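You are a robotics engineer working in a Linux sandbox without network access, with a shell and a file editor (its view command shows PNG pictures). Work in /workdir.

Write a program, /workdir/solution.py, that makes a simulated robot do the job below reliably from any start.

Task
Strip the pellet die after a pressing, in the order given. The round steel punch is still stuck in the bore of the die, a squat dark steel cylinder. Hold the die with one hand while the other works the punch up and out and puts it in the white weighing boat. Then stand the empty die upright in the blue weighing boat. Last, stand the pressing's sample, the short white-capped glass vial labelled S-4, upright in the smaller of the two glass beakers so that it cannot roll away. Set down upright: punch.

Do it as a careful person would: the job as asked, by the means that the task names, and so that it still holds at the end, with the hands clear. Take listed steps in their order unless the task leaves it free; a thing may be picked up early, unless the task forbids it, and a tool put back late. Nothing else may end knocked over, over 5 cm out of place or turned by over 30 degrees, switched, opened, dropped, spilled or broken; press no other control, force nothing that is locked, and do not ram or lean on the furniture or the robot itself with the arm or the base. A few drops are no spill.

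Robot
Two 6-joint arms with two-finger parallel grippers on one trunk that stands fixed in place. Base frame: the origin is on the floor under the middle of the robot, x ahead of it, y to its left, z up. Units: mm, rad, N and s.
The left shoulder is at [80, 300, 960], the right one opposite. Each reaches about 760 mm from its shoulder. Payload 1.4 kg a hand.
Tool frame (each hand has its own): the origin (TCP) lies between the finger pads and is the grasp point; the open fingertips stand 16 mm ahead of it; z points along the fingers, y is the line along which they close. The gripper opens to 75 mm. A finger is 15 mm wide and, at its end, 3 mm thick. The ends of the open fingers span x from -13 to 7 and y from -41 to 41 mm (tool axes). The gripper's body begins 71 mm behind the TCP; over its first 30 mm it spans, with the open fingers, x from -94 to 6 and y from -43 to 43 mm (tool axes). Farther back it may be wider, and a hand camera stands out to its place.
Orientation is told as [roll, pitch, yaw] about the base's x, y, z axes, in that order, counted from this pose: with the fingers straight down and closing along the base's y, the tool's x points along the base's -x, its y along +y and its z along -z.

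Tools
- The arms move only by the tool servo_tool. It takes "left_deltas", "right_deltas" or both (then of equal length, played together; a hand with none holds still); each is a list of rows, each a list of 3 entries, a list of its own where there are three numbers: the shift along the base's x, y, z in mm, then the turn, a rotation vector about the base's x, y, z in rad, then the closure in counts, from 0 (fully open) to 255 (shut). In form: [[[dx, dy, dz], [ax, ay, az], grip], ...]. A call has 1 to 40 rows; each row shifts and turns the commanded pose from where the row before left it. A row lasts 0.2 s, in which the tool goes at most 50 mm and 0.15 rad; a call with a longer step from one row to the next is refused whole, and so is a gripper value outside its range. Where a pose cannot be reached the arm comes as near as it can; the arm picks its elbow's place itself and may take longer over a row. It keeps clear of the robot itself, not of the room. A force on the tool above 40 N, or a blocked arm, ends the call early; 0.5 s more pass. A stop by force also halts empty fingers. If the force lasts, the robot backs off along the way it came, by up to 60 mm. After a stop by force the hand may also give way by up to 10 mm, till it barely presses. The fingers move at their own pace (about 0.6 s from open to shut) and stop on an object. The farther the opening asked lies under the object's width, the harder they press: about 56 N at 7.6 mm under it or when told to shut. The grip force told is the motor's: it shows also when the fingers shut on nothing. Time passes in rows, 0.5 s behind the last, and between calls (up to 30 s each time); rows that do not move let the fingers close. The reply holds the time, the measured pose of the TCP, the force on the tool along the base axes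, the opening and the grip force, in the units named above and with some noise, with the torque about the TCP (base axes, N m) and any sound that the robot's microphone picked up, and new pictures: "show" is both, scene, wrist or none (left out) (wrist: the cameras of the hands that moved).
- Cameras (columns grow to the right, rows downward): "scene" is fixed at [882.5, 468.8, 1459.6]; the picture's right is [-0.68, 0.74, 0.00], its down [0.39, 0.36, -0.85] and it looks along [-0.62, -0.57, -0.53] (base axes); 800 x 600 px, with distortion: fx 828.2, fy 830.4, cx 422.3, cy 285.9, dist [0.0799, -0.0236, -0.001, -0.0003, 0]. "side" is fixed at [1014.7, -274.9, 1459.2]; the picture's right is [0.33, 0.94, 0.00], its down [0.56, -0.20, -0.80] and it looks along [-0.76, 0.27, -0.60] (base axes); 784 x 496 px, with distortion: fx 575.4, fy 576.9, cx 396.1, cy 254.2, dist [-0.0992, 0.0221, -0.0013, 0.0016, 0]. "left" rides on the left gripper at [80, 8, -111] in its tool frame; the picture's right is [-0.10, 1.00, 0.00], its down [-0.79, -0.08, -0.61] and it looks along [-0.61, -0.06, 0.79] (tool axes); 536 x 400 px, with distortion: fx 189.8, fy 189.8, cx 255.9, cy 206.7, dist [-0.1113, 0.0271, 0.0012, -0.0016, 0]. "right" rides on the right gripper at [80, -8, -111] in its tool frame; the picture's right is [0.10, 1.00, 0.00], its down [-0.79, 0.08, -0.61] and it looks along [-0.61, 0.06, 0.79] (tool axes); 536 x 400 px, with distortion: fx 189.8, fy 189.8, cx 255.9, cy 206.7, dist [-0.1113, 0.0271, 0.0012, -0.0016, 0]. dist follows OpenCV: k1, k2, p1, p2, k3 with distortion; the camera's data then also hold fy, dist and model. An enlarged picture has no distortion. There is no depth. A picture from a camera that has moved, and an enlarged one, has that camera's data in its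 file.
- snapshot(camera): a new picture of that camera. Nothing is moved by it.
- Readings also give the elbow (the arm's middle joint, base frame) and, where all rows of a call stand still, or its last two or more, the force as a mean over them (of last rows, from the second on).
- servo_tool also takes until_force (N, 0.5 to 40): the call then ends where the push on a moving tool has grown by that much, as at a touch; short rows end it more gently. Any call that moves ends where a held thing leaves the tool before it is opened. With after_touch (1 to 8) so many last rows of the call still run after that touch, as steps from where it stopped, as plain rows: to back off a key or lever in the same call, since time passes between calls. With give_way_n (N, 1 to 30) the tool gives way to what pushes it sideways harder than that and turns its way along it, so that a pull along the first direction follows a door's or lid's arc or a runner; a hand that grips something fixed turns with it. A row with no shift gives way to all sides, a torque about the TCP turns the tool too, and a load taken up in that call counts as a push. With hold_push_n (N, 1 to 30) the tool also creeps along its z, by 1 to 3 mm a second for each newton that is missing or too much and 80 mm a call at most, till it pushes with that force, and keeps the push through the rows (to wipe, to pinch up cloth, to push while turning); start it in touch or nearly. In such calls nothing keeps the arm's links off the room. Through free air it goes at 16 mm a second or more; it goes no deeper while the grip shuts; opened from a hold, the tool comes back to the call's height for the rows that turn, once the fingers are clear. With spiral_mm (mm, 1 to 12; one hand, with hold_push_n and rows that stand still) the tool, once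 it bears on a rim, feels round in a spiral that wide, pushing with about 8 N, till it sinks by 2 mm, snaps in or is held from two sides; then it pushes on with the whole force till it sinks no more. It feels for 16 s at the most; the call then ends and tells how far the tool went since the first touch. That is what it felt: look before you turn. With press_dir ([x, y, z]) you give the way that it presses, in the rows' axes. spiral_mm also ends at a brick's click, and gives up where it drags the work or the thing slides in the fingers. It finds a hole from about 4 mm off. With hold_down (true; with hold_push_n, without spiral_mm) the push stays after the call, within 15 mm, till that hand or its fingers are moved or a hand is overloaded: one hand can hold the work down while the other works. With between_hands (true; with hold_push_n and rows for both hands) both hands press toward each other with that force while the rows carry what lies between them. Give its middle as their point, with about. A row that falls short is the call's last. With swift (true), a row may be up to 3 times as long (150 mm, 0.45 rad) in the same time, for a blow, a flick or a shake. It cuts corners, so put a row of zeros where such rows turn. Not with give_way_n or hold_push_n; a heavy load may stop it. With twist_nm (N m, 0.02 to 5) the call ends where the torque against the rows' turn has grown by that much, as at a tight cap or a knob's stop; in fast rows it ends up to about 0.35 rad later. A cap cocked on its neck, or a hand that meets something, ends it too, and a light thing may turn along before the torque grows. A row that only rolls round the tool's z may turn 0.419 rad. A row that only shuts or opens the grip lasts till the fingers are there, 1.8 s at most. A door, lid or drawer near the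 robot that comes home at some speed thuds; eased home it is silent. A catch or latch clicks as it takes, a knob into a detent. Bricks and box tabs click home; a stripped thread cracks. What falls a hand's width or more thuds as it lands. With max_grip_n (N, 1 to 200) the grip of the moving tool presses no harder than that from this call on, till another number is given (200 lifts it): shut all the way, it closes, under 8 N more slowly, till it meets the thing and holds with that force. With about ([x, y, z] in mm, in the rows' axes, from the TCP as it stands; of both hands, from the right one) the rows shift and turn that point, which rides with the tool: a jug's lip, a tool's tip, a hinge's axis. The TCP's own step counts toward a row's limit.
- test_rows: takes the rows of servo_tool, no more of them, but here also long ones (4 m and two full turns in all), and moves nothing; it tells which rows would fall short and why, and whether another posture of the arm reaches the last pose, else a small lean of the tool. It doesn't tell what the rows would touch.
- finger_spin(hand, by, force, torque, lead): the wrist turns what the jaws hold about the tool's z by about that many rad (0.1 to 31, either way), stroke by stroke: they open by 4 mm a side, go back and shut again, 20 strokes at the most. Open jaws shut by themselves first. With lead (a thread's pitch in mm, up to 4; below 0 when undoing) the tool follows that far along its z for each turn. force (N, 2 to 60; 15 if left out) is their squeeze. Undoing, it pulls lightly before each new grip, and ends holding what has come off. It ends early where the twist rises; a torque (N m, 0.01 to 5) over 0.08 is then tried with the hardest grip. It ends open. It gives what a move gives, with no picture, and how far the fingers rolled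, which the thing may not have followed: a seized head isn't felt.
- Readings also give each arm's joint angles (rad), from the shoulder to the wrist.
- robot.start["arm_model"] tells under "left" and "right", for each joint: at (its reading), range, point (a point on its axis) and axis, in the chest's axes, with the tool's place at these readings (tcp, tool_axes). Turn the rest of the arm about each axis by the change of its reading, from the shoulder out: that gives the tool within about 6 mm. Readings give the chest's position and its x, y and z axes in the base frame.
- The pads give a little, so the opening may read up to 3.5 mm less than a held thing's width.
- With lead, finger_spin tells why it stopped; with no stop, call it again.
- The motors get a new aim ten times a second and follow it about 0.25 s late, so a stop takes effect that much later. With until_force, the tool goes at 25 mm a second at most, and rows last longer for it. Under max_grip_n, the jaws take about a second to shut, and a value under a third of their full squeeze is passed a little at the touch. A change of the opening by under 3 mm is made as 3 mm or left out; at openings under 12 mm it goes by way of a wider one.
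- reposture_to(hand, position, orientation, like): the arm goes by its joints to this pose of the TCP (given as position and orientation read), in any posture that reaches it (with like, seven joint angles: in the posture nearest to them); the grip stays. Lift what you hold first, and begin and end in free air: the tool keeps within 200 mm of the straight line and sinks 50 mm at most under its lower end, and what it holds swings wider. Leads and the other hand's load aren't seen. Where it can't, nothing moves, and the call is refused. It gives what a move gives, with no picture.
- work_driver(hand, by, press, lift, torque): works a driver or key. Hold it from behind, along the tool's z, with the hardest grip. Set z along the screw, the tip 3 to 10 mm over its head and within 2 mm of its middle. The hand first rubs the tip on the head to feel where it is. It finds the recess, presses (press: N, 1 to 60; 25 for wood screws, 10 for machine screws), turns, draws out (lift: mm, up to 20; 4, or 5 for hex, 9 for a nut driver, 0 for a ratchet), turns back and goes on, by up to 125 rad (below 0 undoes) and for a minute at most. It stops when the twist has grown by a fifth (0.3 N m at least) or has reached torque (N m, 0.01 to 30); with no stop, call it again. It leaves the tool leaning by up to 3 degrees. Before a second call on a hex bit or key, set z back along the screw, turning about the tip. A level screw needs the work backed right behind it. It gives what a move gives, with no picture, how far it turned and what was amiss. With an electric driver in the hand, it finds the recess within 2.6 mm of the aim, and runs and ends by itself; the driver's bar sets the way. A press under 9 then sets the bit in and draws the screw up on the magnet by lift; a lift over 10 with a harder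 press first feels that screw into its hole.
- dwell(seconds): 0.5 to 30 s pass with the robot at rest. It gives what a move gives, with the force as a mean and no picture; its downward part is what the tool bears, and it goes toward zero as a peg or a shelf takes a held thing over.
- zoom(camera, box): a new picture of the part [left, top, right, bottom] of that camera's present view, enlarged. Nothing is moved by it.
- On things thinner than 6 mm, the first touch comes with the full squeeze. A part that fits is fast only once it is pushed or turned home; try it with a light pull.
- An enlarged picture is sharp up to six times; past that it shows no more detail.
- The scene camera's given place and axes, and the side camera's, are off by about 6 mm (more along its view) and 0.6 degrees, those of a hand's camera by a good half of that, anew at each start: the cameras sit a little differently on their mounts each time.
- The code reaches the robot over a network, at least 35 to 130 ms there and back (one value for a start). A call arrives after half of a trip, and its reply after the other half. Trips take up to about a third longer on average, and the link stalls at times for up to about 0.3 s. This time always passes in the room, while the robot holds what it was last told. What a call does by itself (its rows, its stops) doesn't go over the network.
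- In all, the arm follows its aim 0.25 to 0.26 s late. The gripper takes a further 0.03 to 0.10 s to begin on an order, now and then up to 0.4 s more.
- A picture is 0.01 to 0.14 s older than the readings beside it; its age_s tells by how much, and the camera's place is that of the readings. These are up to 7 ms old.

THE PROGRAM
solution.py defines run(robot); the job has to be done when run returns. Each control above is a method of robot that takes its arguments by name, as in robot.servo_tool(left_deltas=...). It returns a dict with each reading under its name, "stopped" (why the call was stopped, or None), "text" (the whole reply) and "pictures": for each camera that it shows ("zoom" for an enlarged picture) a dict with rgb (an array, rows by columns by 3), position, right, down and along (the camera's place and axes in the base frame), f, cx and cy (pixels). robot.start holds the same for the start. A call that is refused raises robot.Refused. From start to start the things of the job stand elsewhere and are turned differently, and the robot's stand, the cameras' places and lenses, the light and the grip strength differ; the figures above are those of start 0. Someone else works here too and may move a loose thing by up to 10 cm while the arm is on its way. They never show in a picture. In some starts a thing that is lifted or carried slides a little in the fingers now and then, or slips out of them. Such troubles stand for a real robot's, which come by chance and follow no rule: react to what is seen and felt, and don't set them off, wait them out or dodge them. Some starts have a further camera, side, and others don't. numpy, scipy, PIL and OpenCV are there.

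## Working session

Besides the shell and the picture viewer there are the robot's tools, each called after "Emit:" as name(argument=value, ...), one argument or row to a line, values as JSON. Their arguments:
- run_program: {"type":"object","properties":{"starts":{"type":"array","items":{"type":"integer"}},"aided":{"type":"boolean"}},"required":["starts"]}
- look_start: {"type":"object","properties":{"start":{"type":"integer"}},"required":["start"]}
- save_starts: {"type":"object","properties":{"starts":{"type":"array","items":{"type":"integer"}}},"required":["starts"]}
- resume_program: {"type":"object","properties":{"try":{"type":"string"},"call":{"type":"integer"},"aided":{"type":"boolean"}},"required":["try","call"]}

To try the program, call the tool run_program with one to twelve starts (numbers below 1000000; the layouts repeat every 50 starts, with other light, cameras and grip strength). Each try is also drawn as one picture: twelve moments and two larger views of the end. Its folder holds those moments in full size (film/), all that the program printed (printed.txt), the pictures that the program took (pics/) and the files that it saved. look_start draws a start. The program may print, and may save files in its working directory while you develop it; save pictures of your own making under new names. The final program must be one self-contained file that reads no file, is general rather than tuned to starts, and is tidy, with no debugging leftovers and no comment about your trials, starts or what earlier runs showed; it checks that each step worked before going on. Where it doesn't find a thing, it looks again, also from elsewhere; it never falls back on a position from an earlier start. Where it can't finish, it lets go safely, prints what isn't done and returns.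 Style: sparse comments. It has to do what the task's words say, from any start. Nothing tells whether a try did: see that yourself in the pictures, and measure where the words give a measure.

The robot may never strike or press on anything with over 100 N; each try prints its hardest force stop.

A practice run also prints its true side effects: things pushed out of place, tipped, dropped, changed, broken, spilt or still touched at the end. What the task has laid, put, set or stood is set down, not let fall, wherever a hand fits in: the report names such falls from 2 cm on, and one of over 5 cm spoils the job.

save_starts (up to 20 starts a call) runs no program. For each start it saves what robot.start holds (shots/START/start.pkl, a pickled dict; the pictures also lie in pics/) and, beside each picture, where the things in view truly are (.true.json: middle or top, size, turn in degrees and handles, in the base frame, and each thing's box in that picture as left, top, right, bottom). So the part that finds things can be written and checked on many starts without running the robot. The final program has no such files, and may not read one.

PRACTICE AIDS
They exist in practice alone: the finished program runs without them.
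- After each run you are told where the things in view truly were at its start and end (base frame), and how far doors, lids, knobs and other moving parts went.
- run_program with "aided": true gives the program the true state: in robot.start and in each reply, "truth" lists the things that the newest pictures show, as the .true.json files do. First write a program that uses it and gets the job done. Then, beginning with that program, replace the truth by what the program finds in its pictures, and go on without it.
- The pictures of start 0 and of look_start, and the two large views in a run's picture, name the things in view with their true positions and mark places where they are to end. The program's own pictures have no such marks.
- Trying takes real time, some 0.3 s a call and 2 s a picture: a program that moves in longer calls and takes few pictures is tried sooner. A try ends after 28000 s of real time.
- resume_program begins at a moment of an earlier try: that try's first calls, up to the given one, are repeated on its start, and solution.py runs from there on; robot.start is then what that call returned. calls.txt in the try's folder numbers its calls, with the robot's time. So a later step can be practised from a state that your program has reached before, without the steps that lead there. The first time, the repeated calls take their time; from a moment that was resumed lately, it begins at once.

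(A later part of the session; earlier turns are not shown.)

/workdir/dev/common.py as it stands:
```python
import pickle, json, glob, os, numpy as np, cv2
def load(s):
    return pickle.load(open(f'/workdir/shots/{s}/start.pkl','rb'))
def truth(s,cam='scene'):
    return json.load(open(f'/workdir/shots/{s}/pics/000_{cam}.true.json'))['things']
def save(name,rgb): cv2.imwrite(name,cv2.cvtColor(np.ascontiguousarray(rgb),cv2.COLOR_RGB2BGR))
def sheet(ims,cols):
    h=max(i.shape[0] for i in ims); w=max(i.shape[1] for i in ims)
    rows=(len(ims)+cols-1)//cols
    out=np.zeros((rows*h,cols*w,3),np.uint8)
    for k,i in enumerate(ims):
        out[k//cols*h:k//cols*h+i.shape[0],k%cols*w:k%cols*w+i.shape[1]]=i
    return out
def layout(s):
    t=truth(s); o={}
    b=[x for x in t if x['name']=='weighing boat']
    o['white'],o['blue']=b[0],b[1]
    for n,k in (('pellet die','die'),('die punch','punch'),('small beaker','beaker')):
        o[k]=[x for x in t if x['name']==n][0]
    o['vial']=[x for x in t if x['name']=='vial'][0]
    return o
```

```bash
cd /workdir; sed -n 420,820p dev/main.py
```

```text
    wrist = swing @ [20 + lengths @ np.sin(angles), 0, lengths @ np.cos(angles)] + [60, 300 * side, 960]
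    return Pose(wrist - rot @ WRIST, rot)


def jacobian_for(side, q):
    here = pose_for(side, q)
    nudged = [pose_for(side, q + 1e-5 * e) for e in np.eye(6)]
    return np.array([np.r_[p.pos - here.pos, turn_of(p.rot @ here.rot.T)] for p in nudged]).T / 1e-5


@lru_cache
def hand_spheres(opening):
    """The hand as spheres (x, y, z, radius) in the tool frame."""
    spheres = [(80, 0, -111, 20), (55, 0, -115, 7), (35, 0, -118, 7), (15, 0, -121, 7), (-44, 0, -185, 42)]
    spheres += [(-44, 0, z, 32) for z in (-105, -130, -155)]
    spheres += [(x, y, -78, 10) for x in (-84, -64, -44, -24, -4) for y in (-35, -18, 0, 18, 35)]
    for z, edge in ((15, -7), (10, -11), (4, -16), (-4, -22), (-14, -30), (-24, -38), (-35, -47), (-46, -64), (-60, -92)):
        r = 3.5 - z / 8
        spheres += [(x, s * (opening / 2 + r), z, r) for x in np.linspace(edge + r, 6 - r, 5) for s in (1, -1)]
    return np.array(spheres, float)


def clearance(spheres, obstacles):
    gaps = [99.0]
    for middle, radius, top in obstacles:
        beside, above = np.hypot(*(spheres[:, :2] - middle).T) - radius, spheres[:, 2] - top
        gap = np.where((beside > 0) & (above > 0), np.hypot(beside, above), np.maximum(beside, above))
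        gaps.append((gap - spheres[:, 3]).min())
    return min(gaps)


def gap_between(a, b):
    return (cdist(a[:, :3], b[:, :3]) - a[:, None, 3] - b[None, :, 3]).min()


class Hand:
    """One arm. Its readings are off by joint errors that are learnt from what its camera sees."""

    def __init__(self, name, start):
        self.name, self.side = name, 1 if name == "left" else -1
        self.error, self.shift = np.zeros(6), np.zeros(3)
        self.doubt = np.diag(np.square([0.015, 0.015, 0.015, 0.04, 0.04, 0.04]))
        self.slack = np.zeros(6)
        self.opening, self.load = OPEN, 0.0
        self.held = self.hold = self.hold_width = None
        self.carrying = False
        self.note(start)
        self.aim = self.looked_from = self.read
        self.lens = start["pictures"][name]
        self.mount = np.zeros(3)
        view, (pos, rot) = View(self.lens), self.pose
        self.eye, self.eye_axes = rot.T @ (view.eye - pos), view.axes @ rot
        self.home = Pose(np.array([340.0, 330.0 * self.side, BENCH + 200]), attitude(0, 40))

    def note(self, reading):
        rot = Rotation.from_euler("xyz", reading[self.name + "_orientation"]).as_matrix() @ DOWN
        self.read = joints_for(self.side, Pose(np.array(reading[self.name + "_position"]), rot))
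        self.width = reading[self.name + "_width"]

    @property
    def pose(self):
        pos, rot = pose_for(self.side, self.read + self.error)
        return Pose(pos + self.shift, rot)

    def reading_at(self, pose):
        return joints_for(self.side, Pose(pose.pos - self.shift, pose.rot)) - self.error

    @property
    def bias(self):
        """What the aim leads the joints by, apart from play and load."""
        return self.aim - self.read - PLAY * self.slack - self.load * self.give(self.read)

    def give(self, joints):
        """How far the joints yield to each newton of downward force."""
        return jacobian_for(self.side, joints)[2] / 1000 / STIFFNESS

    def bearing(self, bias):
        """The downward force on the hand, from how far the joints lag."""
        give = self.give(self.read)
        return self.load + give @ (self.bias - bias) / (give @ give)

    def ease(self, pose):
        """1 well within the joints' ranges, 0 at their ends."""
        q = self.reading_at(pose)
        return min(1.0, (np.minimum(q - LOW, HIGH - q) / [0.3, 0.3, 0.5, 0.3, 0.3, 0.3]).min())

    def rows(self, waypoints=(), step=30.0, load=None, bias=None):
        """Servo rows through the waypoints that make up for the joints' play and for the load."""
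        bias = self.bias if bias is None else bias
        path = [self.pose]
        for pose in waypoints:
            path += between(path[-1], pose, step)
        joints = [self.reading_at(pose) for pose in path]
        loads = np.linspace(self.load, self.load if load is None else load, len(path))
        closure = int(round(255 * (1 - self.opening / OPEN)))
        rows = []
        for before, q, self.load in zip(joints, joints[1:], loads[1:]):
            travel = np.sign(q - before) * np.maximum(np.abs(q - before) - 0.001, 0)
            self.slack = np.clip(self.slack + travel / 0.0015, -1, 1)
            aim = np.clip(q + bias + PLAY * self.slack + self.load * self.give(q), LOW - 0.03, HIGH + 0.03)
            old, new = pose_for(self.side, self.aim), pose_for(self.side, aim)
            shift, spin = new.pos - old.pos, turn_of(new.rot @ old.rot.T)
            count = int(max(np.linalg.norm(shift) / 49, np.linalg.norm(spin) / 0.147)) + 1
            rows += [[(shift / count).tolist(), (spin / count).tolist(), closure]] * count
            self.aim = aim
        return rows or [[[0, 0, 0], [0, 0, 0], closure]]

    def view(self, picture=None):
        view = View(picture or self.lens)
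        if picture:
            rot = view.axes.T @ self.eye_axes
            self.read = joints_for(self.side, Pose(view.eye - rot @ self.eye, rot))
        pos, rot = self.pose
        view.eye, view.axes = pos + rot @ (self.eye + self.mount), self.eye_axes @ rot.T
        return view

    def learn(self, seen, place):
        """Correct the hand's pose so that what was seen stands upright at or near that place; returns where it stands."""
        moved = min(np.linalg.norm(self.read - self.looked_from), 1.0)
        self.looked_from = self.read
        self.doubt = self.doubt + np.diag(np.square(np.array([1, 1, 1, 3, 3, 3]) * (0.001 + 0.005 * moved)))
        old = self.pose
        j = jacobian_for(self.side, self.read + self.error)
        effect = np.r_[j[:3] + np.cross(j[3:].T, seen.pos - old.pos).T, j[3:5]]
        miss = np.r_[place - seen.pos, np.cross(seen.rot[:, 2], UP)[:2]]
        noise = np.diag(np.square([12, 12, 0.7, 0.012, 0.012]))
        gain = self.doubt @ effect.T @ np.linalg.inv(effect @ self.doubt @ effect.T + noise)
        self.error = self.error + gain @ miss
        self.doubt = self.doubt - gain @ effect @ self.doubt
        new = self.pose
        unshifted = new.pos + new.rot @ old.rot.T @ (seen.pos - old.pos) - self.shift
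        self.shift = np.clip(place - unshifted, -18, 18) * [1, 1, 0]
        return np.r_[(unshifted + self.shift)[:2], place[2]]

    def take(self, thing, where):
        pos, rot = self.pose
        axis = unit(rot.T @ where.rot[:, 2] * [1, 0, 1])
        self.hold = Pose(rot.T @ (where.pos - pos) * [1, 0, 1], np.c_[np.cross([0, 1, 0], axis), [0, 1, 0], axis])
        self.held, self.hold_width = thing, self.width

    def release(self):
        self.held, self.carrying = None, False

    @property
    def cargo(self):
        pos, rot = self.pose
        return Pose(pos + rot @ self.hold.pos, rot @ self.hold.rot)

    def standing(self, base, heading):
        """The hand's pose with its cargo upright at that place."""
        level = Rotation.align_vectors([UP], [self.cargo.rot[:, 2]])[0].as_matrix() @ self.pose.rot
        x, y, _ = forward(level)
        rot = turn(UP * (np.radians(heading) - np.arctan2(y, x))) @ level
        return Pose(base - rot @ self.hold.pos, rot)

    def spheres(self):
        spheres = hand_spheres(round(self.width))
        return np.r_[spheres, placed(self.held.shape.hull, self.hold)] if self.held else spheres


# The things of the job.

class Grip(namedtuple("Grip", "height past width force leans")):
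    """The fingertips' height and reach past the thing's axis, its width there, the squeeze and the leans that suit."""

    def pose(self, where, heading, lean):
        rot = attitude(heading, lean)
        tips = self.height * UP + np.sign(lean) * self.past * forward(rot)
        return Pose(where.pos + where.rot @ (tips - rot @ FINGERTIP), where.rot @ rot)

    @property
    def opening(self):
        return min(self.width + 22, OPEN)


ANY_LEAN = [*range(30, 70, 5), *range(-30, -70, -5)]
HOLD_DIE = Grip(31, 2, 52, 200, [59])
PULL_PUNCH = Grip(53.5, 5, 34, 200, [63])
LIFT_DIE = Grip(31, 8, 52, 200, range(30, 60, 5))
LIFT_PUNCH = Grip(44, 5, 34, 200, range(30, 70, 5))
LIFT_VIAL = Grip(55.5, 2, 24, 20, range(20, 50, 2))
RAISE_DIE = LIFT_DIE._replace(leans=ANY_LEAN)
RAISE_PUNCH = LIFT_PUNCH._replace(leans=ANY_LEAN)
RAISE_VIAL = Grip(38, 4, 27, 20, ANY_LEAN)

FIXED_SPREAD = np.array([8, 8, 8, 0.01, 0.01, 0.02])
LOOSE_SPREAD = np.array([8, 8, 8, 0.1, 0.1, 0.1])
HAND_SPREAD = np.array([15, 15, 15, 0.06, 0.06, 0.1])
HELD_SPREAD = np.array([8, 0.7, 8, 0.01, 0.12, 0.01])
LIKELY, SURE = 0.45, 0.64
UPRIGHT = 8.0
ROUNDS = 18


class Thing:
    """Something on the bench; those that are handled have grips, and a height at which they stand in a vessel."""

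    def __init__(self, name, shape, lift=None, righting=None, seat=0.0, blue=None):
        self.name, self.shape, self.lift, self.righting, self.seat, self.blue = name, shape, lift, righting, seat, blue
        self.pose = None

    @property
    def pos(self):
        return self.pose.pos

    @property
    def upright(self):
        return tilt(self.pose.rot) < UPRIGHT

    @property
    def obstacle(self):
        points = placed(self.shape.hull, self.pose)
        middle = points[:, :2].mean(0)
        return Obstacle(middle, np.hypot(*(points[:, :2] - middle).T).max(), points[:, 2].max())

    def coloured_like(self, view, seen):
        return self.blue is None or (blueness(view, seen) > 0.15) == self.blue

    def is_in(self, vessel):
        return self.pose is not None and vessel.pose is not None and apart(self.obstacle.middle, vessel.pos) < 28


class Job:
    def __init__(self, robot):
        self.robot = robot
        self.hands = self.left, self.right = Hand("left", robot.start), Hand("right", robot.start)
        self.fixed = {name: robot.start["pictures"][name] for name in ("scene", "side") if name in robot.start["pictures"]}
        self.sag = dict.fromkeys(self.fixed, 0.0)
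        self.die = Thing("die", loaded_die(0), LIFT_DIE, RAISE_DIE, seat=7.0)
        self.punch = Thing("punch", PUNCH, LIFT_PUNCH, RAISE_PUNCH, seat=3.0)
        self.vial = Thing("vial", VIAL, LIFT_VIAL, RAISE_VIAL, seat=3.0)
        self.white = Thing("white boat", BOAT, blue=False)
        self.blue = Thing("blue boat", BOAT, blue=True)
        self.beaker = Thing("small beaker", BEAKER)
        self.vessels = [self.blue, self.white, self.beaker]
        self.things = self.vessels + [self.die, self.vial, self.punch]
        self.chores = [(self.punch, self.white), (self.die, self.blue), (self.vial, self.beaker)]
        self.footings, self.misses = [], []

    def other(self, hand):
        return self.right if hand is self.left else self.left

    # Moving

    def play(self, rows, **options):
        length = max(map(len, rows.values()))
        rows = {hand: own + hand.rows() * (length - len(own)) for hand, own in rows.items()}
        for k in range(0, length, 40):
            reply = self.robot.servo_tool(**{hand.name + "_deltas": own[k:k + 40] for hand, own in rows.items()}, **options)
            trouble = reply["stopped"]
            for hand in self.hands:
                hand.note(reply)
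                if hand.held and hand.width < hand.hold_width - 7:
                    trouble = f"the {hand.held.name} left the fingers"
                    hand.held.pose = Pose(on_bench(hand.cargo.pos))
                    hand.release()
            if trouble:
                for hand in rows:
                    hand.aim, hand.load = hand.read, 0.0
                raise Setback(trouble)

    def move(self, paths, step=30.0, within=None):
        """Follow the paths, then correct until each hand is within that many mm of its last pose."""
        for _ in range(6):
            self.play({hand: hand.rows(path, step) for hand, path in paths.items()})
            paths = {hand: path[-1:] for hand, path in paths.items() if within and distance(hand.pose, path[-1], 70) > within}
            if not paths:
                return
        for hand, path in paths.items():
            if distance(hand.pose, path[-1], 70) > 4 + 2 * within:
                raise Setback(f"the {hand.name} hand doesn't get to its place")

    def grip(self, hand, opening, force=200):
        hand.opening = opening
        self.play({hand: hand.rows()}, max_grip_n=force)

    def obstacles(self, *but):
        carried = [hand.held for hand in self.hands if hand.carrying]
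        return [thing.obstacle for thing in self.things if thing.pose and thing not in carried and thing not in but]

    def route(self, hand, goal, margin):
        """A way that passes just high enough over all that stands about; it ends at the goal or above it."""
        path = [hand.pose] + between(hand.pose, goal, 25)
        spheres, obstacles, needs = hand.spheres(), self.obstacles(), []
        for pose in path:
            x, y, z, r = placed(spheres, pose).T
            floor = np.full_like(z, BENCH)
            for middle, radius, top in obstacles:
                over = np.hypot(x - middle[0], y - middle[1]) < radius + r + margin
                floor[over] = np.maximum(floor[over], top)
            needs.append(pose.pos[2] + (floor + 0.7 * margin + r - z).max())
        return [Pose(np.r_[pos[:2], max(pos[2], *needs[max(k - 1, 0):k + 2])], rot) for k, (pos, rot) in enumerate(path)]

    def park(self, hand):
        if hand.pose.pos[2] < BENCH + 80:
            self.move({hand: [shifted(hand.pose, up=45)]}, 12)
        if distance(hand.pose, hand.home, 70) > 40:
            self.move({hand: self.route(hand, hand.home, 35)}, 45)

    # Looking

    def placed_view(self, camera, picture=None):
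        if isinstance(camera, Hand):
            return camera.view(picture)
        view = View(picture or self.fixed[camera])
        view.eye[2] += self.sag[camera]
        return view

    def picture(self, camera, point=None, radius=None):
        name = camera.name if isinstance(camera, Hand) else camera
        if point is None:
            return self.placed_view(camera, self.robot.snapshot(camera=name)["pictures"][name])
        box = self.placed_view(camera).box(point, radius)
        return self.placed_view(camera, self.robot.zoom(camera=name, box=box)["pictures"]["zoom"])

    def covers(self, camera, point):
        view = self.placed_view(camera)
        return view.shows(view.project(point))

    def calibrate(self, hand):
        """Find where the hand's camera sits by its view of the open fingers."""
        best = 0.5
        for lean in (40, 25, 55, 15):
            self.move({hand: [Pose(hand.home.pos, attitude(0, lean))]})
            view = self.picture(hand, hand.pose.pos, 50)
            seen = search(view, OpenFingers(), hand.pose, [5, 5, 5, 0.003, 0.003, 0.003], 10, np.arange(-15, 16, 3))
            if seen.score > best:
                best, hand.mount = seen.score, hand.mount + hand.pose.rot.T @ (hand.pose.pos - seen.pos)
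            if best > 0.68:
                return

    def resting(self, view, thing, seen):
        """The sighting slid along the line of sight until the thing rests on the bench or in a vessel."""
        if seen is None or seen.score < LIKELY or not thing.coloured_like(view, seen):
            return None
        rot = tipped(bearing_of(seen.rot), tilt(seen.rot)) if thing.lift and tilt(seen.rot) >= UPRIGHT else np.eye(3)
        half = thing.shape.height / 2
        middle, over_foot = seen.pos + half * seen.rot[:, 2], half * rot[2, 2] - (thing.shape.hull[:, :3] @ rot[2]).min()
        for floor in (thing.seat, 0.0):
            spot = view.eye + (middle - view.eye) * (BENCH + floor + over_foot - view.eye[2]) / (middle[2] - view.eye[2])
            if any(vessel.pose and apart(spot, vessel.pos) < 28 for vessel in self.vessels):
                break
        return Sighting(spot - half * rot[:, 2], rot, seen.score)

    def inspect(self, camera, thing, guess, reach):
        """A close look for the thing in about the pose guessed."""
        middle = guess.pos + guess.rot[:, 2] * thing.shape.height / 2
        if not self.covers(camera, middle):
            return None
        view = self.picture(camera, middle, 45 + reach)
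        if isinstance(camera, Hand):
            seen = search(view, thing.shape, guess, HAND_SPREAD, reach, np.linspace(-30, 30, 5))
        else:
            seen = search(view, thing.shape, guess, LOOSE_SPREAD if thing.lift else FIXED_SPREAD, reach)
            if thing.shape is BOAT and seen.score > 0.72:
                self.sag[camera] += 0.6 * (BENCH - seen.pos[2])
        return self.resting(view, thing, seen)

    def study(self, camera, thing, spot):
        """A close look round that spot for the thing in any posture."""
        if not thing.lift or not self.covers(camera, on_bench(spot, 20)):
            return None
        view = self.picture(camera, on_bench(spot, 20), 80)
        seeds = chain(*(scan(view, thing.shape, around(spot, 55), angle, 2) for angle in range(0, 91, 18)))
        return self.resting(view, thing, best_of(refine(view, thing.shape, seed, seed, LOOSE_SPREAD) for seed in seeds))

    def hunt(self, camera, thing, area):
        """Close looks at the likeliest places in that area."""
        view = self.picture(camera)
        for guess in scan(view, thing.shape, area, 0, 5):
            if thing.coloured_like(view, guess):
                yield self.inspect(camera, thing, guess, 12)
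        if thing.lift and thing.pose:
            for guess in scan(view, thing.shape, area, 90, 4):
                yield self.study(camera, thing, guess.pos + guess.rot[:, 2] * thing.shape.height / 2)

    def hunt_from_elsewhere(self, hand, thing, area):
        self.move({hand: [Pose(on_bench([380, 130 * hand.side], 190), attitude(0, 15))]}, 45)
        seen = best_of(self.hunt(hand, thing, area), SURE)
        self.park(hand)
        return seen

    def rounds_of_looks(self, thing, wide):
        """From where the thing was last seen to the whole bench; for a thing not seen yet, all in one round."""
        area = around(thing.pos, 300) if thing.pose else AREA
        afar = chain.from_iterable(self.hunt(camera, thing, area) for camera in self.fixed)
        by_hand = chain(chain.from_iterable(self.hunt(hand, thing, area) for hand in self.hands),
                        (self.hunt_from_elsewhere(hand, thing, area) for hand in self.hands))
        if not thing.pose:
            return [chain(afar, by_hand)]
        there = chain((self.inspect(camera, thing, thing.pose, 20) for camera in self.fixed),
                      (self.study(camera, thing, thing.pos) for camera in self.fixed))
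        near = chain.from_iterable(self.hunt(camera, thing, around(thing.pos, 130)) for camera in self.fixed)
        return [there, near, afar, by_hand] if wide else [there, near]

    def locate(self, thing, wide=True):
        for looks in self.rounds_of_looks(thing, wide):
            seen = best_of(looks, SURE)
            if seen:
                thing.pose = Pose(seen.pos, seen.rot)
                self.footings.append(seen.pos[:2])
```

```bash
cd /workdir; sed -n 820,1194p dev/main.py
```

```text
                self.footings.append(seen.pos[:2])
                return True
        return False

    def look_for_punch_in_die(self):
        """Give the die the shape that fits it best: empty, or with the punch drawn some way out."""
        shapes = [DIE] + [loaded_die(rise) for rise in range(0, 37, 3)]
        scores = np.zeros(len(shapes))
        for camera in self.fixed:
            view = self.picture(camera, self.die.pos + 45 * self.die.pose.rot[:, 2], 70)
            body = search(view, DIE, self.die.pose, FIXED_SPREAD, 20)
            scores += [refine(view, shape, body, body, FIXED_SPREAD / 2).score for shape in shapes]
        self.die.shape = shapes[scores.argmax()]
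        if self.die.shape is not DIE:
            self.punch.pose = None

    def take_stock(self):
        in_doubt = self.punch.pose and apart(self.punch.pos, self.die.pos) < 45
        if in_doubt:
            self.die.shape = DIE
        for thing in self.things:
            if thing is self.punch and in_doubt:
                self.look_for_punch_in_die()
            if (thing is not self.punch or self.die.shape is DIE) and not self.locate(thing):
                raise Impasse(f"the {thing.name} isn't to be seen")

    def sight(self, hand, thing, where, reach):
        """The thing's pose as this hand's camera has it; None if it isn't near the pose expected."""
        middle = where.pos + where.rot[:, 2] * thing.shape.height / 2
        view = self.picture(hand, middle, 45 + reach)
        if hand.held:
            view.hide(placed(hand.held.shape.hull, hand.cargo)[:, :3])
        seen = search(view, thing.shape, where, HAND_SPREAD, reach, np.linspace(-0.6, 0.6, 5) * reach)
        if seen.score < LIKELY or not thing.coloured_like(view, seen) or tilt(where.rot.T @ seen.rot) > 12:
            return None
        if apart(seen.pos, where.pos) > reach + 5:
            return None
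        return Pose(hand.learn(seen, where.pos)) if tilt(where.rot) < UPRIGHT else Pose(seen.pos, seen.rot)

    def check_hold(self, hand):
        """Measure anew how the cargo sits in the fingers."""
        cargo, hold = hand.cargo, hand.hold
        shape = LABELLED_VIAL if hand.held is self.vial else hand.held.shape
        view = self.picture(hand, cargo.pos + cargo.rot[:, 2] * shape.height / 2, 48)
        view.eye, view.axes = hand.eye + hand.mount, hand.eye_axes
        seen = refine(view, shape, hold, hold, HELD_SPREAD / [8, 1, 8, 1, 12, 1], 1.5)
        swings = [turn([0, a, 0]) @ hold.rot for a in np.arange(-0.3, 0.31, 0.1)]
        slid = search(view, shape, hold, HELD_SPREAD, 15, (-8, 0, 8), swings)
        if slid.score > seen.score + 0.07:
            seen = slid
        if seen.score > 0.35:
            hand.hold = Pose(seen.pos, seen.rot)

    # Choosing poses

    def rating(self, hand, poses, opening, obstacles):
        """At most 1; above 0 where all the poses are in reach and the hand is clear of everything."""
        ease = 1.0
        for pose in poses:
            ease = min(ease, hand.ease(pose))
            if ease <= 0:
                return ease - 2
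        spheres, other = np.vstack([placed(hand_spheres(round(opening)), pose) for pose in poses]), self.other(hand)
        gap = min(clearance(spheres, obstacles), gap_between(spheres, placed(other.spheres(), other.pose)) - 15)
        over_bench = (spheres[:, 2] - spheres[:, 3]).min() - BENCH
        wrist = joints_for(hand.side, poses[0])[4:]
        return min(ease, gap / 25, (over_bench - 2) / 4) - 0.03 * np.abs(wrist).sum()

    def stations(self, grasp):
        """The poses from which the hand looks on its way to the grasp, and the grasp."""
        top = grasp.pos[2] - BENCH
        back = np.clip((lean_of(grasp.rot) - 25) / 30, 0.3, 1)
        return [shifted(grasp, 60 * back, max(50, 120 - top)), shifted(grasp, 25 * back, max(30, 80 - top)),
                shifted(grasp, 12 * back, 10), grasp]

    def pick_rating(self, hand, where, grip, heading, lean, obstacles):
        missed = sum(hand is by and apart(where.pos, pos) < 15 and abs(heading - at) < 20 for by, pos, at in self.misses)
        poses = self.stations(grip.pose(where, heading, lean))[::-1]
        rating = self.rating(hand, poses, grip.opening, obstacles)
        return rating * 0.6 ** missed if rating > 0 else rating

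    def place_rating(self, hand, pose, thing, obstacles, rim):
        return self.rating(hand, [pose, shifted(pose, up=rim + 12)], 2 * thing.shape.radius + 10, obstacles)

    def plan_transfer(self, thing, grip, spot, vessel=None):
        """The hand, heading and lean with which the thing is best taken to stand at that spot."""
        beside = self.obstacles(thing, *(v for v in self.vessels if thing.is_in(v)))
        there, rim = self.obstacles(thing, vessel), vessel.shape.height if vessel else 0
        headings = (np.degrees(bearing_of(thing.pose.rot)) + np.arange(0, 360, 10)) % 360 - 180
        options = []
        for hand in self.hands:
            for lean in grip.leans:
                pick, heading = max((self.pick_rating(hand, thing.pose, grip, h, lean, beside), h) for h in headings)
                place = max(self.place_rating(hand, grip.pose(Pose(spot), h, lean), thing, there, rim) for h in HEADINGS[::2])
                rating = min(pick, place, 0.75) + 0.02 * (pick + place)
                options.append((rating - 0.012 * (abs(lean) - grip.leans[0]) * thing.upright, rating, hand.name, heading, lean))
        _, rating, name, heading, lean = max(options)
        return rating, getattr(self, name), heading, lean

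    def plan_landing(self, hand, spot, vessel=None):
        """How well, and at which heading, the hand can stand its cargo at that spot."""
        obstacles, rim, options = self.obstacles(vessel), vessel.shape.height if vessel else 0, []
        for heading in HEADINGS:
            pose = hand.standing(spot, heading)
            swing = np.linalg.norm(turn_of(pose.rot @ hand.pose.rot.T))
            if swing < 2.6:
                options.append((self.place_rating(hand, pose, hand.held, obstacles, rim) - 0.02 * swing, heading))
        return max(options, default=(-2, 0))

    def plan_pull(self, spot, puller):
        """How well the hands fit round the die at that spot; the holder's heading and the puller's."""
        obstacles, choices = self.obstacles(self.die), []
        for hand, grip in ((self.other(puller), HOLD_DIE), (puller, PULL_PUNCH)):
            options = [(self.pick_rating(hand, Pose(spot), grip, h, grip.leans[0], obstacles), h)
                       for h in HEADINGS[HEADINGS * hand.side <= -30]]
            choices.append(options)
        pairs = [(min(a, b, (45 - skew) / 25) - 0.002 * skew, h, k)
                 for a, h in choices[0] for b, k in choices[1] for skew in [abs(abs(h - k) - 180)]]
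        return max(pairs)

    def free_spots(self, thing, near):
        """Clear places, nearest first, within the part of the bench that things were seen to stand on."""
        known, obstacles = cv2.convexHull(np.array(self.footings, np.float32)), self.obstacles(thing)
        spots = [on_bench(near[:2] + [x, y]) for x in range(-240, 241, 20) for y in range(-240, 241, 20)]
        spots = [spot for spot in spots if cv2.pointPolygonTest(known, tuple(spot[:2]), True) > -25
                 and all(apart(spot, middle) > thing.shape.radius + radius + 25 for middle, radius, _ in obstacles)]
        return sorted(spots, key=lambda spot: apart(spot, near))

    # Handling

    def approach(self, hand, thing, grip, heading, lean, where, stages):
        """Go through those stations, looking at each; returns the thing's pose as this hand sees it."""
        for stage in stages:
            station = self.stations(grip.pose(where, heading, lean))[stage]
            if stage == 0:
                hand.opening = grip.opening
                path = self.route(hand, station, 35)
            elif stage == 1:
                path = [shifted(station, up=hand.pose.pos[2] - station.pos[2]), station]
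            else:
                path = [station]
            self.move({hand: path}, (45, 20, 12, 6)[stage], within=(6, 3, 2.5, 1.3)[stage])
            if stage < 3:
                where = self.sight(hand, thing, where, (33, 12, 6)[stage])
                if where is None:
                    self.misses.append((hand, thing.pos, heading))
                    raise Setback(f"the {thing.name} isn't where it was")
        return where

    def close_on(self, hand, thing, grip, where):
        self.grip(hand, 0, grip.force)
        if abs(hand.width - grip.width + 1) > 4:
            self.grip(hand, grip.opening)
            raise Setback(f"the fingers missed the {thing.name}")
        hand.take(thing, where)

    def weigh(self, hand, bias):
        hand.load = float(np.clip(hand.bearing(bias), 0, 9))

    def pick(self, thing, grip, spot, vessel=None):
        """Lift the thing with the hand that can best stand it at that spot."""
        rating, hand, heading, lean = self.plan_transfer(thing, grip, spot, vessel)
        if rating < -0.3:
            raise Impasse(f"no hand has room and reach to move the {thing.name}")
        where = self.approach(hand, thing, grip, heading, lean, thing.pose, range(4))
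        bias, grasp = hand.bias, hand.pose
        self.close_on(hand, thing, grip, where)
        hand.carrying = True
        self.move({hand: [shifted(grasp, up=14)]}, 7, within=3)
        self.weigh(hand, bias)
        self.check_hold(hand)
        return hand

    def set_down(self, hand, landing, gap):
        """Lower the cargo until it bears on what is under it, and let go."""
        self.move({hand: [shifted(landing, up=5)]}, 8, within=1.3)
        self.play({hand: hand.rows([shifted(landing, up=-1)], 1.5, load=-0.6)})
        if hand.pose.pos[2] - landing.pos[2] > 7:
            raise Setback(f"the {hand.held.name} doesn't go all the way down")
        hand.held.pose = Pose(np.r_[hand.cargo.pos[:2], (landing.pos + landing.rot @ hand.hold.pos)[2]])
        self.let_go(hand, gap)

    def let_go(self, hand, gap):
        here = hand.pose
        hand.release()
        self.grip(hand, min(hand.width + gap, OPEN))
        hand.load = 0.0
        self.move({hand: [shifted(here, up=50)]}, 12)

    def pose_in(self, hand, vessel, spot, heading, height):
        """The hand's pose with its cargo that high over the spot; in the beaker the fingers have to fit in as well."""
        pose = hand.standing(on_bench(spot, height), heading)
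        if vessel is not self.beaker:
            return pose
        lean, tips = lean_of(pose.rot), pose.pos + pose.rot @ FINGERTIP
        past = (tips - spot) @ forward(pose.rot)
        too_deep = BENCH + BEAKER.height - (22 - 0.2 * lean) - tips[2]
        return shifted(pose, -np.clip(0.48 * (lean - 14.5) - past, 0, 8), max(too_deep, 0))

    def sight_vessel(self, hand, vessel):
        """Carry the cargo to where it leaves the vessel in view; returns the vessel's pose and the heading for it."""
        for attempt in range(4):
            rating, heading = self.plan_landing(hand, on_bench(vessel.pos, hand.held.seat), vessel)
            if rating < -0.3:
                raise Setback(f"the {hand.name} hand doesn't get at the {vessel.name}")
            over = hand.standing(on_bench(vessel.pos, vessel.shape.height + 14), heading)
            side = np.sign((hand.pose.pos - over.pos) @ over.rot[:, 1])
            asides = [55 * side, -55 * side] if hand.held is self.die else [0, 25 * side]
            looks = [shifted(over, 20, 0, aside) for aside in np.roll(asides, attempt)]
            look = next((pose for pose in looks if hand.ease(pose) > 0.1), over)
            self.move({hand: self.route(hand, look, 20)}, 25, within=4)
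            where = self.sight(hand, vessel, vessel.pose, 30)
            if where:
                return where, heading
            if not self.locate(vessel, wide=False):
                break
        raise Setback(f"the {vessel.name} isn't where it was")

    def put(self, hand, vessel):
        """Stand the cargo in the vessel."""
        where, heading = self.sight_vessel(hand, vessel)
        rim = vessel.shape.height
        for height in (rim + 8, 22) if vessel is self.beaker else (rim + 8,):
            self.check_hold(hand)
            pose = self.pose_in(hand, vessel, where.pos, heading, height)
            self.move({hand: (self.route(hand, pose, 11) if height > rim else []) + [pose]}, 14, within=2)
            where = self.sight(hand, vessel, where, 9)
            if where is None:
                raise Setback(f"the {vessel.name} isn't where it was")
        vessel.pose = where
        self.check_hold(hand)
        landing = self.pose_in(hand, vessel, where.pos, heading, hand.held.seat)
        self.set_down(hand, landing, 3.5 if vessel is self.beaker else 13)

    def put_aside(self, hand, spots):
        """Stand the cargo on the first of those spots that suits the hand, else on the best."""
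        options = []
        for spot in spots[:80]:
            options.append((*self.plan_landing(hand, spot), spot))
            if options[-1][0] > 0.4:
                break
        rating, heading, spot = max(options, key=lambda option: option[0], default=(-1, 0, None))
        if rating < -0.3:
            raise Setback(f"there is no free place for the {hand.held.name}")
        over = hand.standing(spot + 15 * UP, heading)
        self.move({hand: self.route(hand, over, 20) + [over]}, 25, within=3)
        self.check_hold(hand)
        self.set_down(hand, hand.standing(spot, heading), 13)

    def pull(self, puller, bias, length):
        """Draw the punch straight up while the other hand presses the die to the bench."""
        holder = self.other(puller)
        start, steady, steady_bias, force = puller.pose, holder.pose, holder.bias, 3.0
        for _ in range(40):
            rise = puller.pose.pos[2] - start.pos[2]
            if rise > length:
                return
            puller.load = force = min(force, 30.0)
            self.play({puller: puller.rows([shifted(start, up=rise + 6)], 3, bias=bias),
                       holder: holder.rows([steady], load=-max(force, 4.0), bias=steady_bias)})
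            force = puller.bearing(bias)
        raise Setback("the punch won't come out")

    # The steps of the job

    def roomier_spot(self, puller, rating):
        """A place for the die where both hands get at it better, if there is one."""
        best, found = rating + 0.15, None
        for spot in self.free_spots(self.die, self.die.pos)[:150]:
            rating = self.plan_pull(spot, puller)[0] - apart(spot, self.die.pos) / 2000
            if rating > best:
                best, found = rating, spot
            if best > 0.75:
                break
        return found

    def strip(self):
        die = self.die
        puller = self.left if self.white.pos[1] > die.pos[1] else self.right
        holder = self.other(puller)
        rating, hold_heading, pull_heading = self.plan_pull(die.pos, puller)
        spot = self.roomier_spot(puller, rating) if rating < 0.45 else None
        if spot is not None:
            self.put_aside(self.pick(die, LIFT_DIE, spot), [spot])
            return
        if rating < 0:
            raise Impasse("the hands don't fit round the die")
        rise = die.shape.height - PUNCH.height - PUNCH_SEAT
        head = PULL_PUNCH._replace(height=PULL_PUNCH.height + rise)
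        hold = holder, die, HOLD_DIE, hold_heading, HOLD_DIE.leans[0]
        held_at = self.approach(*hold, die.pose, (0, 1))
        pulled_at = self.approach(puller, die, head, pull_heading, head.leans[0], die.pose, range(4))
        bias = puller.bias
        self.close_on(puller, self.punch, head, Pose(pulled_at.pos + (PUNCH_SEAT + rise) * UP))
        self.close_on(holder, die, HOLD_DIE, self.approach(*hold, held_at, (2, 3)))
        out = shifted(puller.pose, up=50 - rise)
        self.punch.pose = die.pose
        self.pull(puller, bias, 42 - rise)
        self.move({puller: [out]}, 10, within=3)
        die.shape, puller.carrying = DIE, True
        self.weigh(puller, bias)
        self.move({puller: [shifted(out, 45)]}, 15)
        self.check_hold(puller)
        self.put(puller, self.white)

    def set_upright(self, thing):
        if thing.is_in(self.beaker):
            raise Impasse(f"the {thing.name} leans in the beaker, where the fingers don't get at it")
        spots = self.free_spots(thing, thing.pos)
        if not spots:
            raise Impasse(f"there is no free place for the {thing.name}")
        spot = max(spots[:40:8], key=lambda spot: clearance(np.r_[spot, 0][None], self.obstacles(thing)))
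        self.put_aside(self.pick(thing, thing.righting, spot), [spot] + spots)

    def advance(self, thing, vessel):
        stuck = self.die.shape is not DIE
        thing = self.die if stuck else thing
        if not thing.upright:
            self.set_upright(thing)
        elif stuck:
            self.strip()
        else:
            self.put(self.pick(thing, thing.lift, on_bench(vessel.pos, thing.seat), vessel), vessel)

    def clear_hands(self):
        """Set down what is carried, let go and draw back."""
        for hand in sorted(self.hands, key=lambda hand: (hand.carrying, -hand.pose.pos[2])):
            if hand.carrying:
                self.put_aside(hand, self.free_spots(hand.held, hand.cargo.pos))
            elif hand.held:
                self.play({hand: hand.rows([hand.pose], load=0.0)})
                self.let_go(hand, 22)
            self.park(hand)

    def left_to_do(self):
        return [(thing, vessel) for thing, vessel in self.chores if not (thing.is_in(vessel) and thing.upright)]

    def work(self):
        self.move({hand: [shifted(hand.pose, up=100), hand.home] for hand in self.hands}, 45)
        for hand in self.hands:
            self.calibrate(hand)
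        for _ in range(ROUNDS):
            try:
                self.clear_hands()
                self.take_stock()
                if not self.left_to_do():
                    return
                self.advance(*self.left_to_do()[0])
            except Setback as setback:
                print(f"Setback: {setback}.")
        raise Impasse("too many setbacks")

    def give_up(self):
        """Draw back; what finds no better place is lowered where it is."""
        for _ in range(3):
            try:
                for hand in self.hands:
                    if hand.carrying and _:
                        self.move({hand: [shifted(hand.pose, up=BENCH - hand.cargo.pos[2])]}, 8)
                        self.let_go(hand, 13)
                self.clear_hands()
                return
            except Setback as setback:
                print(f"Setback: {setback}.")


def run(robot):
    job = Job(robot)
    try:
        job.work()
        print("Done: the punch, the die and the vial stand in their places.")
    except (Impasse, Setback, robot.Refused) as reason:
        job.give_up()
        undone = ", ".join(f"{thing.name} into the {vessel.name}" for thing, vessel in job.left_to_do())
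        print(f"Stopped because {reason}. Not done: {undone or 'the last check'}.")
```

```bash
cd /workdir; cat dev/wrap.py; cat lg; ls runs; ls runs/013*
```

```text
import sys, pickle, time, traceback, functools
import main
from main import *
from common import save, sheet
np.set_printoptions(precision=1,suppress=True,linewidth=200)
LOG=open('log.txt','w'); IMS=[]; S=dict(clock=0,truth=None,ctx='',n=0); REC=[]
def P(*a): print('%5.1f #%d'%(S['clock'],S['n']),*a,file=LOG,flush=True)
def overlay(view,shape,s,text):
    im=(255*(view.rgb/255.)**.75).astype(np.uint8)
    local,_=shape.outline(s.rot.T@(view.eye-s.pos),pitch=2.5)
    for u in view.project(s.pos+local@s.rot.T): cv2.circle(im,(int(round(u[0])),int(round(u[1]))),1,(255,0,0),-1)
    im=cv2.resize(im,(400,300),interpolation=cv2.INTER_AREA)
    cv2.putText(im,text,(4,16),0,0.5,(255,255,0),2); return im
def shape_name(shape):
    for k in ('DIE','PUNCH','VIAL','BEAKER','BOAT','LABELLED_VIAL'):
        if shape is getattr(main,k): return k
    return type(shape).__name__ if not isinstance(shape,Lathe) else 'LOADED%d'%(shape.height-59)
_search=main.search
def search(view,shape,prior,spread,reach,*a,**k):
    s=_search(view,shape,prior,spread,reach,*a,**k); name=shape_name(shape)
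    kind='held' if spread is main.HELD_SPREAD else 'look'
    P(f'  {kind}[{len(IMS)}]',S['cam'],name,'%.2f'%s.score,s.pos,'d',s.pos-prior.pos,'tilt %.1f'%tilt(s.rot),truth_of(name,s))
    IMS.append(overlay(view,shape,s,f'{len(IMS)} {S["cam"]} {kind} {name} {s.score:.2f}'))
    REC.append(dict(name=name,kind=kind,cam=S['cam'],jpg=cv2.imencode('.png',view.rgb)[1],geo=(view.eye,view.axes,view.focal,view.centre),prior=tuple(prior),reach=reach,s=tuple(s),truth=S['truth']))
    S['best']=s
    return s
main.search=search
def truth_of(name,s):
    key={'DIE':'pellet die','PUNCH':'die punch','VIAL':'vial','LABELLED_VIAL':'vial','BEAKER':'small beaker','BOAT':'weighing boat'}.get(name,'pellet die' if name[:4]=='LOAD' else None)
    c=[t for t in S['truth'] or [] if t['name']==key]
    if not c: return ''
    t=min(c,key=lambda t:apart(t['centre'],s.pos)); return f"| true {np.array(t['centre'])} tilt {t.get('tilt')}"
class Spy:
    def __init__(s,robot): s.r=robot; s.start=robot.start; s.Refused=robot.Refused
    def __getattr__(s,k):
        f=getattr(s.r,k)
        def call(**a):
            t=time.time(); r=f(**a); S['n']+=1; S[k]=S.get(k,0)+time.time()-t; S['r']=r
            if r.get('clock'): S['clock']=r['clock']
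            if 'camera' in a: S['cam']=a['camera']; S['truth']=r.get('truth')
            if r.get('stopped'): P('STOPPED',r['stopped'])
            if k=='servo_tool' and 'sound' in r['text'].lower(): P('TEXT',[l for l in r['text'].split('\n') if 'sound' in l.lower()])
            return r
        return call
def show(v):
    if isinstance(v,(Hand,Thing)): return v.name
    if isinstance(v,Grip): return ''
    if isinstance(v,Sighting): return f'{v.pos} axis {v.rot[:,2].round(2).tolist()} {v.score:.2f}'
    if isinstance(v,Pose): return str(v.pos)
    if isinstance(v,float): return '%.2f'%v
    if isinstance(v,(tuple,list)): return '('+' '.join(map(show,v))+')'
    return str(v)
def trace(name,before=False,after=None):
    f=getattr(Job,name,None)
    if f is None: return
    def g(self,*a,**k):
        if before: P('>',name,*[show(x) for x in a if not isinstance(x,(np.ndarray,list))])
        try: r=f(self,*a,**k)
        except (Setback,Impasse) as e:
            if before: P('!',name,e)
            raise
        if not before: P(name,*map(show,a),'=',show(r),after(self,*a) if after else '')
        return r
    setattr(Job,name,g)
for n in ('put_aside','strip','advance','pick','put','pull','let_go','park','set_down','set_upright','give_up','hunt_from_elsewhere'): trace(n,True)
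trace('take_stock',after=lambda j:' | '.join(f'{t.name} {t.pos}'+('' if t.upright else ' TILT %d'%tilt(t.pose.rot)) for t in j.things if t.pose))
trace('look_for_punch_in_die',after=lambda j:shape_name(j.die.shape))
for n in ('locate','plan_transfer','roomier_spot'): trace(n)
trace('grip',after=lambda j,h,*a:f'width {h.width}')
trace('weigh',after=lambda j,h,*a:f'load {h.load:.1f}')
trace('calibrate',after=lambda j,h:h.mount)
trace('check_hold',after=lambda j,h:f'hold {h.hold.pos} swing {np.degrees(np.arctan2(h.hold.rot[0,2],-h.hold.rot[2,2])):.1f} side {np.degrees(h.hold.rot[1,2]):.1f} w {h.width}')
_move=Job.move
def move(self,paths,step=30.0,within=None):
    n=S['n']; S['hist']=[]
    try: _move(self,paths,step,within)
    finally:
      for h,p in paths.items():
        e=h.pose.pos-p[-1].pos
        if np.linalg.norm(e)>(within*1.5 if within else 15):
            P('  MOVE off',h.name,e,'calls',S['n']-n,'q',np.degrees(h.read))
            qt=h.reading_at(p[-1])
            for x in S['hist'][-6:]: P('      dq',(x[h][0]-qt)*1000,'lag',(x[h][1]-x[h][0])*1000,x[h][2])
Job.move=move
_play=Job.play
def play(self,rows,**o):
    _play(self,rows,**o); S.setdefault('hist',[]).append({h:(h.read,h.aim,S['r'][h.name+'_force']) for h in self.hands})
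    if S.get('verbose') or sys._getframe(1).f_code.co_name in('pull','put','set_down','grip'): P('   at',*[f'{h.name} {h.pose.pos} tilt {180-tilt(h.pose.rot):.1f} load {h.load:.1f}' for h in rows])
Job.play=play
_approach=Job.approach
def approach(self,hand,thing,grip,heading,lean,where,stages):
    P('> approach',hand.name,thing.name,'%d %d'%(heading,lean),list(stages)); r=_approach(self,hand,thing,grip,heading,lean,where,stages)
    if 3 in stages: P('  arrived',hand.pose.pos-grip.pose(r,heading,lean).pos,'shift',hand.shift,'err',np.degrees(hand.error))
    return r
Job.approach=approach
_resting=Job.resting
def resting(self,view,thing,seen):
    if sys._getframe(1).f_code.co_name=='study' and seen:
        IMS.append(overlay(view,thing.shape,seen,f'{len(IMS)} {S["cam"]} study {thing.name} {seen.score:.2f}')); P(f'  study[{len(IMS)-1}]',S['cam'],thing.name,show(seen),truth_of(shape_name(thing.shape),seen))
    return _resting(self,view,thing,seen)
Job.resting=resting
try: import faults; faults.install(S,P)
except ImportError: pass
def run(robot):
    t=time.time()
    try: main.run(Spy(robot))
    finally:
        P('end; real',round(time.time()-t),{k:round(S.get(k,0)) for k in ('servo_tool','zoom','snapshot')})
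        for k in range(0,len(IMS),20): cv2.imwrite(f'looks{k//20}.jpg',cv2.cvtColor(sheet(IMS[k:k+20],5),cv2.COLOR_RGB2BGR))
        pickle.dump(REC,open('rec.pkl','wb'))
#!/bin/bash
# compact log view
cd /workdir/runs; for d in "$@"; do echo "== $d"; grep -vE ' at (left|right)|locate .* = True|> park|grip |calibrate|OpenFingers|look\[|held\[|> let_go|> set_down|weigh|> advance|> pick|> pull|> strip|dq ' $d/log.txt | sed 's/= None//; s/  */ /g' | cut -c1-230; done
003_start0
004_start6
005_start1
005_start11
005_start17
005_start3
006_start1
006_start11
007_start0
008_start0
009_start0
010_start1
011_start17
011_start2
011_start38
012_start17
013_start0
013_start2
013_start3
013_start4
runs/013_start0:
calls.txt
film
film.png
log.txt
looks0.jpg
looks1.jpg
looks10.jpg
looks11.jpg
looks12.jpg
looks13.jpg
looks14.jpg
looks15.jpg
looks16.jpg
looks17.jpg
looks18.jpg
looks19.jpg
looks2.jpg
looks3.jpg
looks4.jpg
looks5.jpg
looks6.jpg
looks7.jpg
looks8.jpg
looks9.jpg
pics
printed.txt
rec.pkl
solution.py

runs/013_start2:
calls.txt
film
film.png
log.txt
looks0.jpg
looks1.jpg
looks2.jpg
looks3.jpg
pics
printed.txt
rec.pkl
solution.py

runs/013_start3:
calls.txt
film
film.png
log.txt
looks0.jpg
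looks1.jpg
looks2.jpg
pics
printed.txt
rec.pkl
solution.py

runs/013_start4:
calls.txt
film
film.png
log.txt
looks0.jpg
looks1.jpg
looks2.jpg
looks3.jpg
looks4.jpg
pics
printed.txt
rec.pkl
solution.py
```

```bash
cd /workdir; awk '$1>325 && $1<470' runs/013_start0/log.txt | grep -vE 'look\[|study\[|locate .* = True|dq ' | sed 's/= None//; s/  */ /g' | cut -c1-200 | awk '{ if ($0 ~ / at left/) {n++; if (n%4) next}; print}' | head -120
```

```text
329.2 #297 at left [434.6 7.2 947.3] tilt 62.8 load 2.8 right [440.9 -14.4 897.8] tilt 58.8 load -4.0
334.0 #301 at left [432.7 7.9 955.3] tilt 62.4 load 2.4 right [440.8 -14.3 897.8] tilt 59.0 load -4.0
337.5 #304 ! pull the punch won't come out
337.5 #304 ! strip the punch won't come out
337.5 #304 ! advance the punch won't come out
338.4 #305 > let_go left 22
339.4 #306 at left [429. 9.9 958.6] tilt 61.2 load 0.0
339.4 #306 grip left 54.80 width 54.7
340.7 #307 > park left
345.1 #309 > let_go right 22
346.1 #310 at right [439.9 -14.2 898.3] tilt 59.2 load 0.0
346.1 #310 grip right 73.50 width 73.4
347.6 #311 > park right
352.2 #322 look_for_punch_in_die DIE
352.2 #346 take_stock blue boat [569.1 -99.5 860. ] | white boat [453. 139.4 860. ] | small beaker [ 394.6 -187.7 859. ] | die [443.7 8.1 860. ] | vial [ 398. -264.8 859. ] | punch [390.7 -29.3 860. ]
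352.2 #346 > advance punch white boat
352.2 #346 > pick punch white boat
352.2 #346 plan_transfer punch [453. 139.4 863. ] white boat = (0.79 left 10.00 30) 
352.2 #346 > approach left punch 10 30 [0, 1, 2, 3]
381.6 #348 ! pick the punch isn't where it was
381.6 #348 ! advance the punch isn't where it was
381.6 #348 > park right
381.6 #348 > park left
385.6 #359 take_stock blue boat [569.1 -99.5 860. ] | white boat [453.1 139.4 860. ] | small beaker [ 395.2 -186.3 859. ] | die [443.6 8.1 860. ] | vial [ 398. -264.8 859. ] | punch [390.1 -29.8 860. 
385.6 #359 > advance punch white boat
385.6 #359 > pick punch white boat
385.6 #359 plan_transfer punch [453.1 139.4 863. ] white boat = (0.71 left -100.00 30) 
385.6 #359 > approach left punch -100 30 [0, 1, 2, 3]
394.5 #361 ! pick the punch isn't where it was
394.5 #361 ! advance the punch isn't where it was
394.5 #361 > park right
394.5 #361 > park left
399.1 #374 take_stock blue boat [569.1 -99.5 860. ] | white boat [453.1 139.4 860. ] | small beaker [ 394.7 -187. 859. ] | die [443.7 8.1 860. ] | vial [ 398. -264.7 859. ] | punch [389.6 -30.3 860. ]
399.1 #374 > advance punch white boat
399.1 #374 > pick punch white boat
399.1 #374 plan_transfer punch [453.1 139.4 863. ] white boat = (0.79 right 40.00 45) 
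399.1 #374 > approach right punch 40 45 [0, 1, 2, 3]
410.0 #376 ! pick the punch isn't where it was
410.0 #376 ! advance the punch isn't where it was
410.0 #376 > park left
410.0 #376 > park right
413.4 #409 take_stock blue boat [569.1 -99.5 860. ] | white boat [453.1 139.5 860. ] | small beaker [ 394.6 -187.7 859. ] | die [443.6 8. 860. ] | vial [ 398. -264.7 859. ] | punch [384.3 34.2 860. ]
413.4 #409 > advance punch white boat
413.4 #409 > pick punch white boat
413.4 #409 plan_transfer punch [453.1 139.5 863. ] white boat = (0.79 left -40.00 30) 
413.4 #409 > approach left punch -40 30 [0, 1, 2, 3]
438.7 #411 ! pick the punch isn't where it was
438.7 #411 ! advance the punch isn't where it was
438.7 #411 > park right
438.7 #411 > park left
442.1 #444 take_stock blue boat [569.1 -99.5 860. ] | white boat [453. 139.4 860. ] | small beaker [ 394.6 -187.7 859. ] | die [443.7 8.1 860. ] | vial [ 398. -264.8 859. ] | punch [390.2 -29.7 860. ]
442.1 #444 > advance punch white boat
442.1 #444 > pick punch white boat
442.1 #444 plan_transfer punch [453. 139.4 863. ] white boat = (0.79 right 20.00 45) 
442.1 #444 > approach right punch 20 45 [0, 1, 2, 3]
469.4 #446 ! pick the punch isn't where it was
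469.4 #446 ! advance the punch isn't where it was
469.4 #446 > park left
469.4 #446 > park right
```

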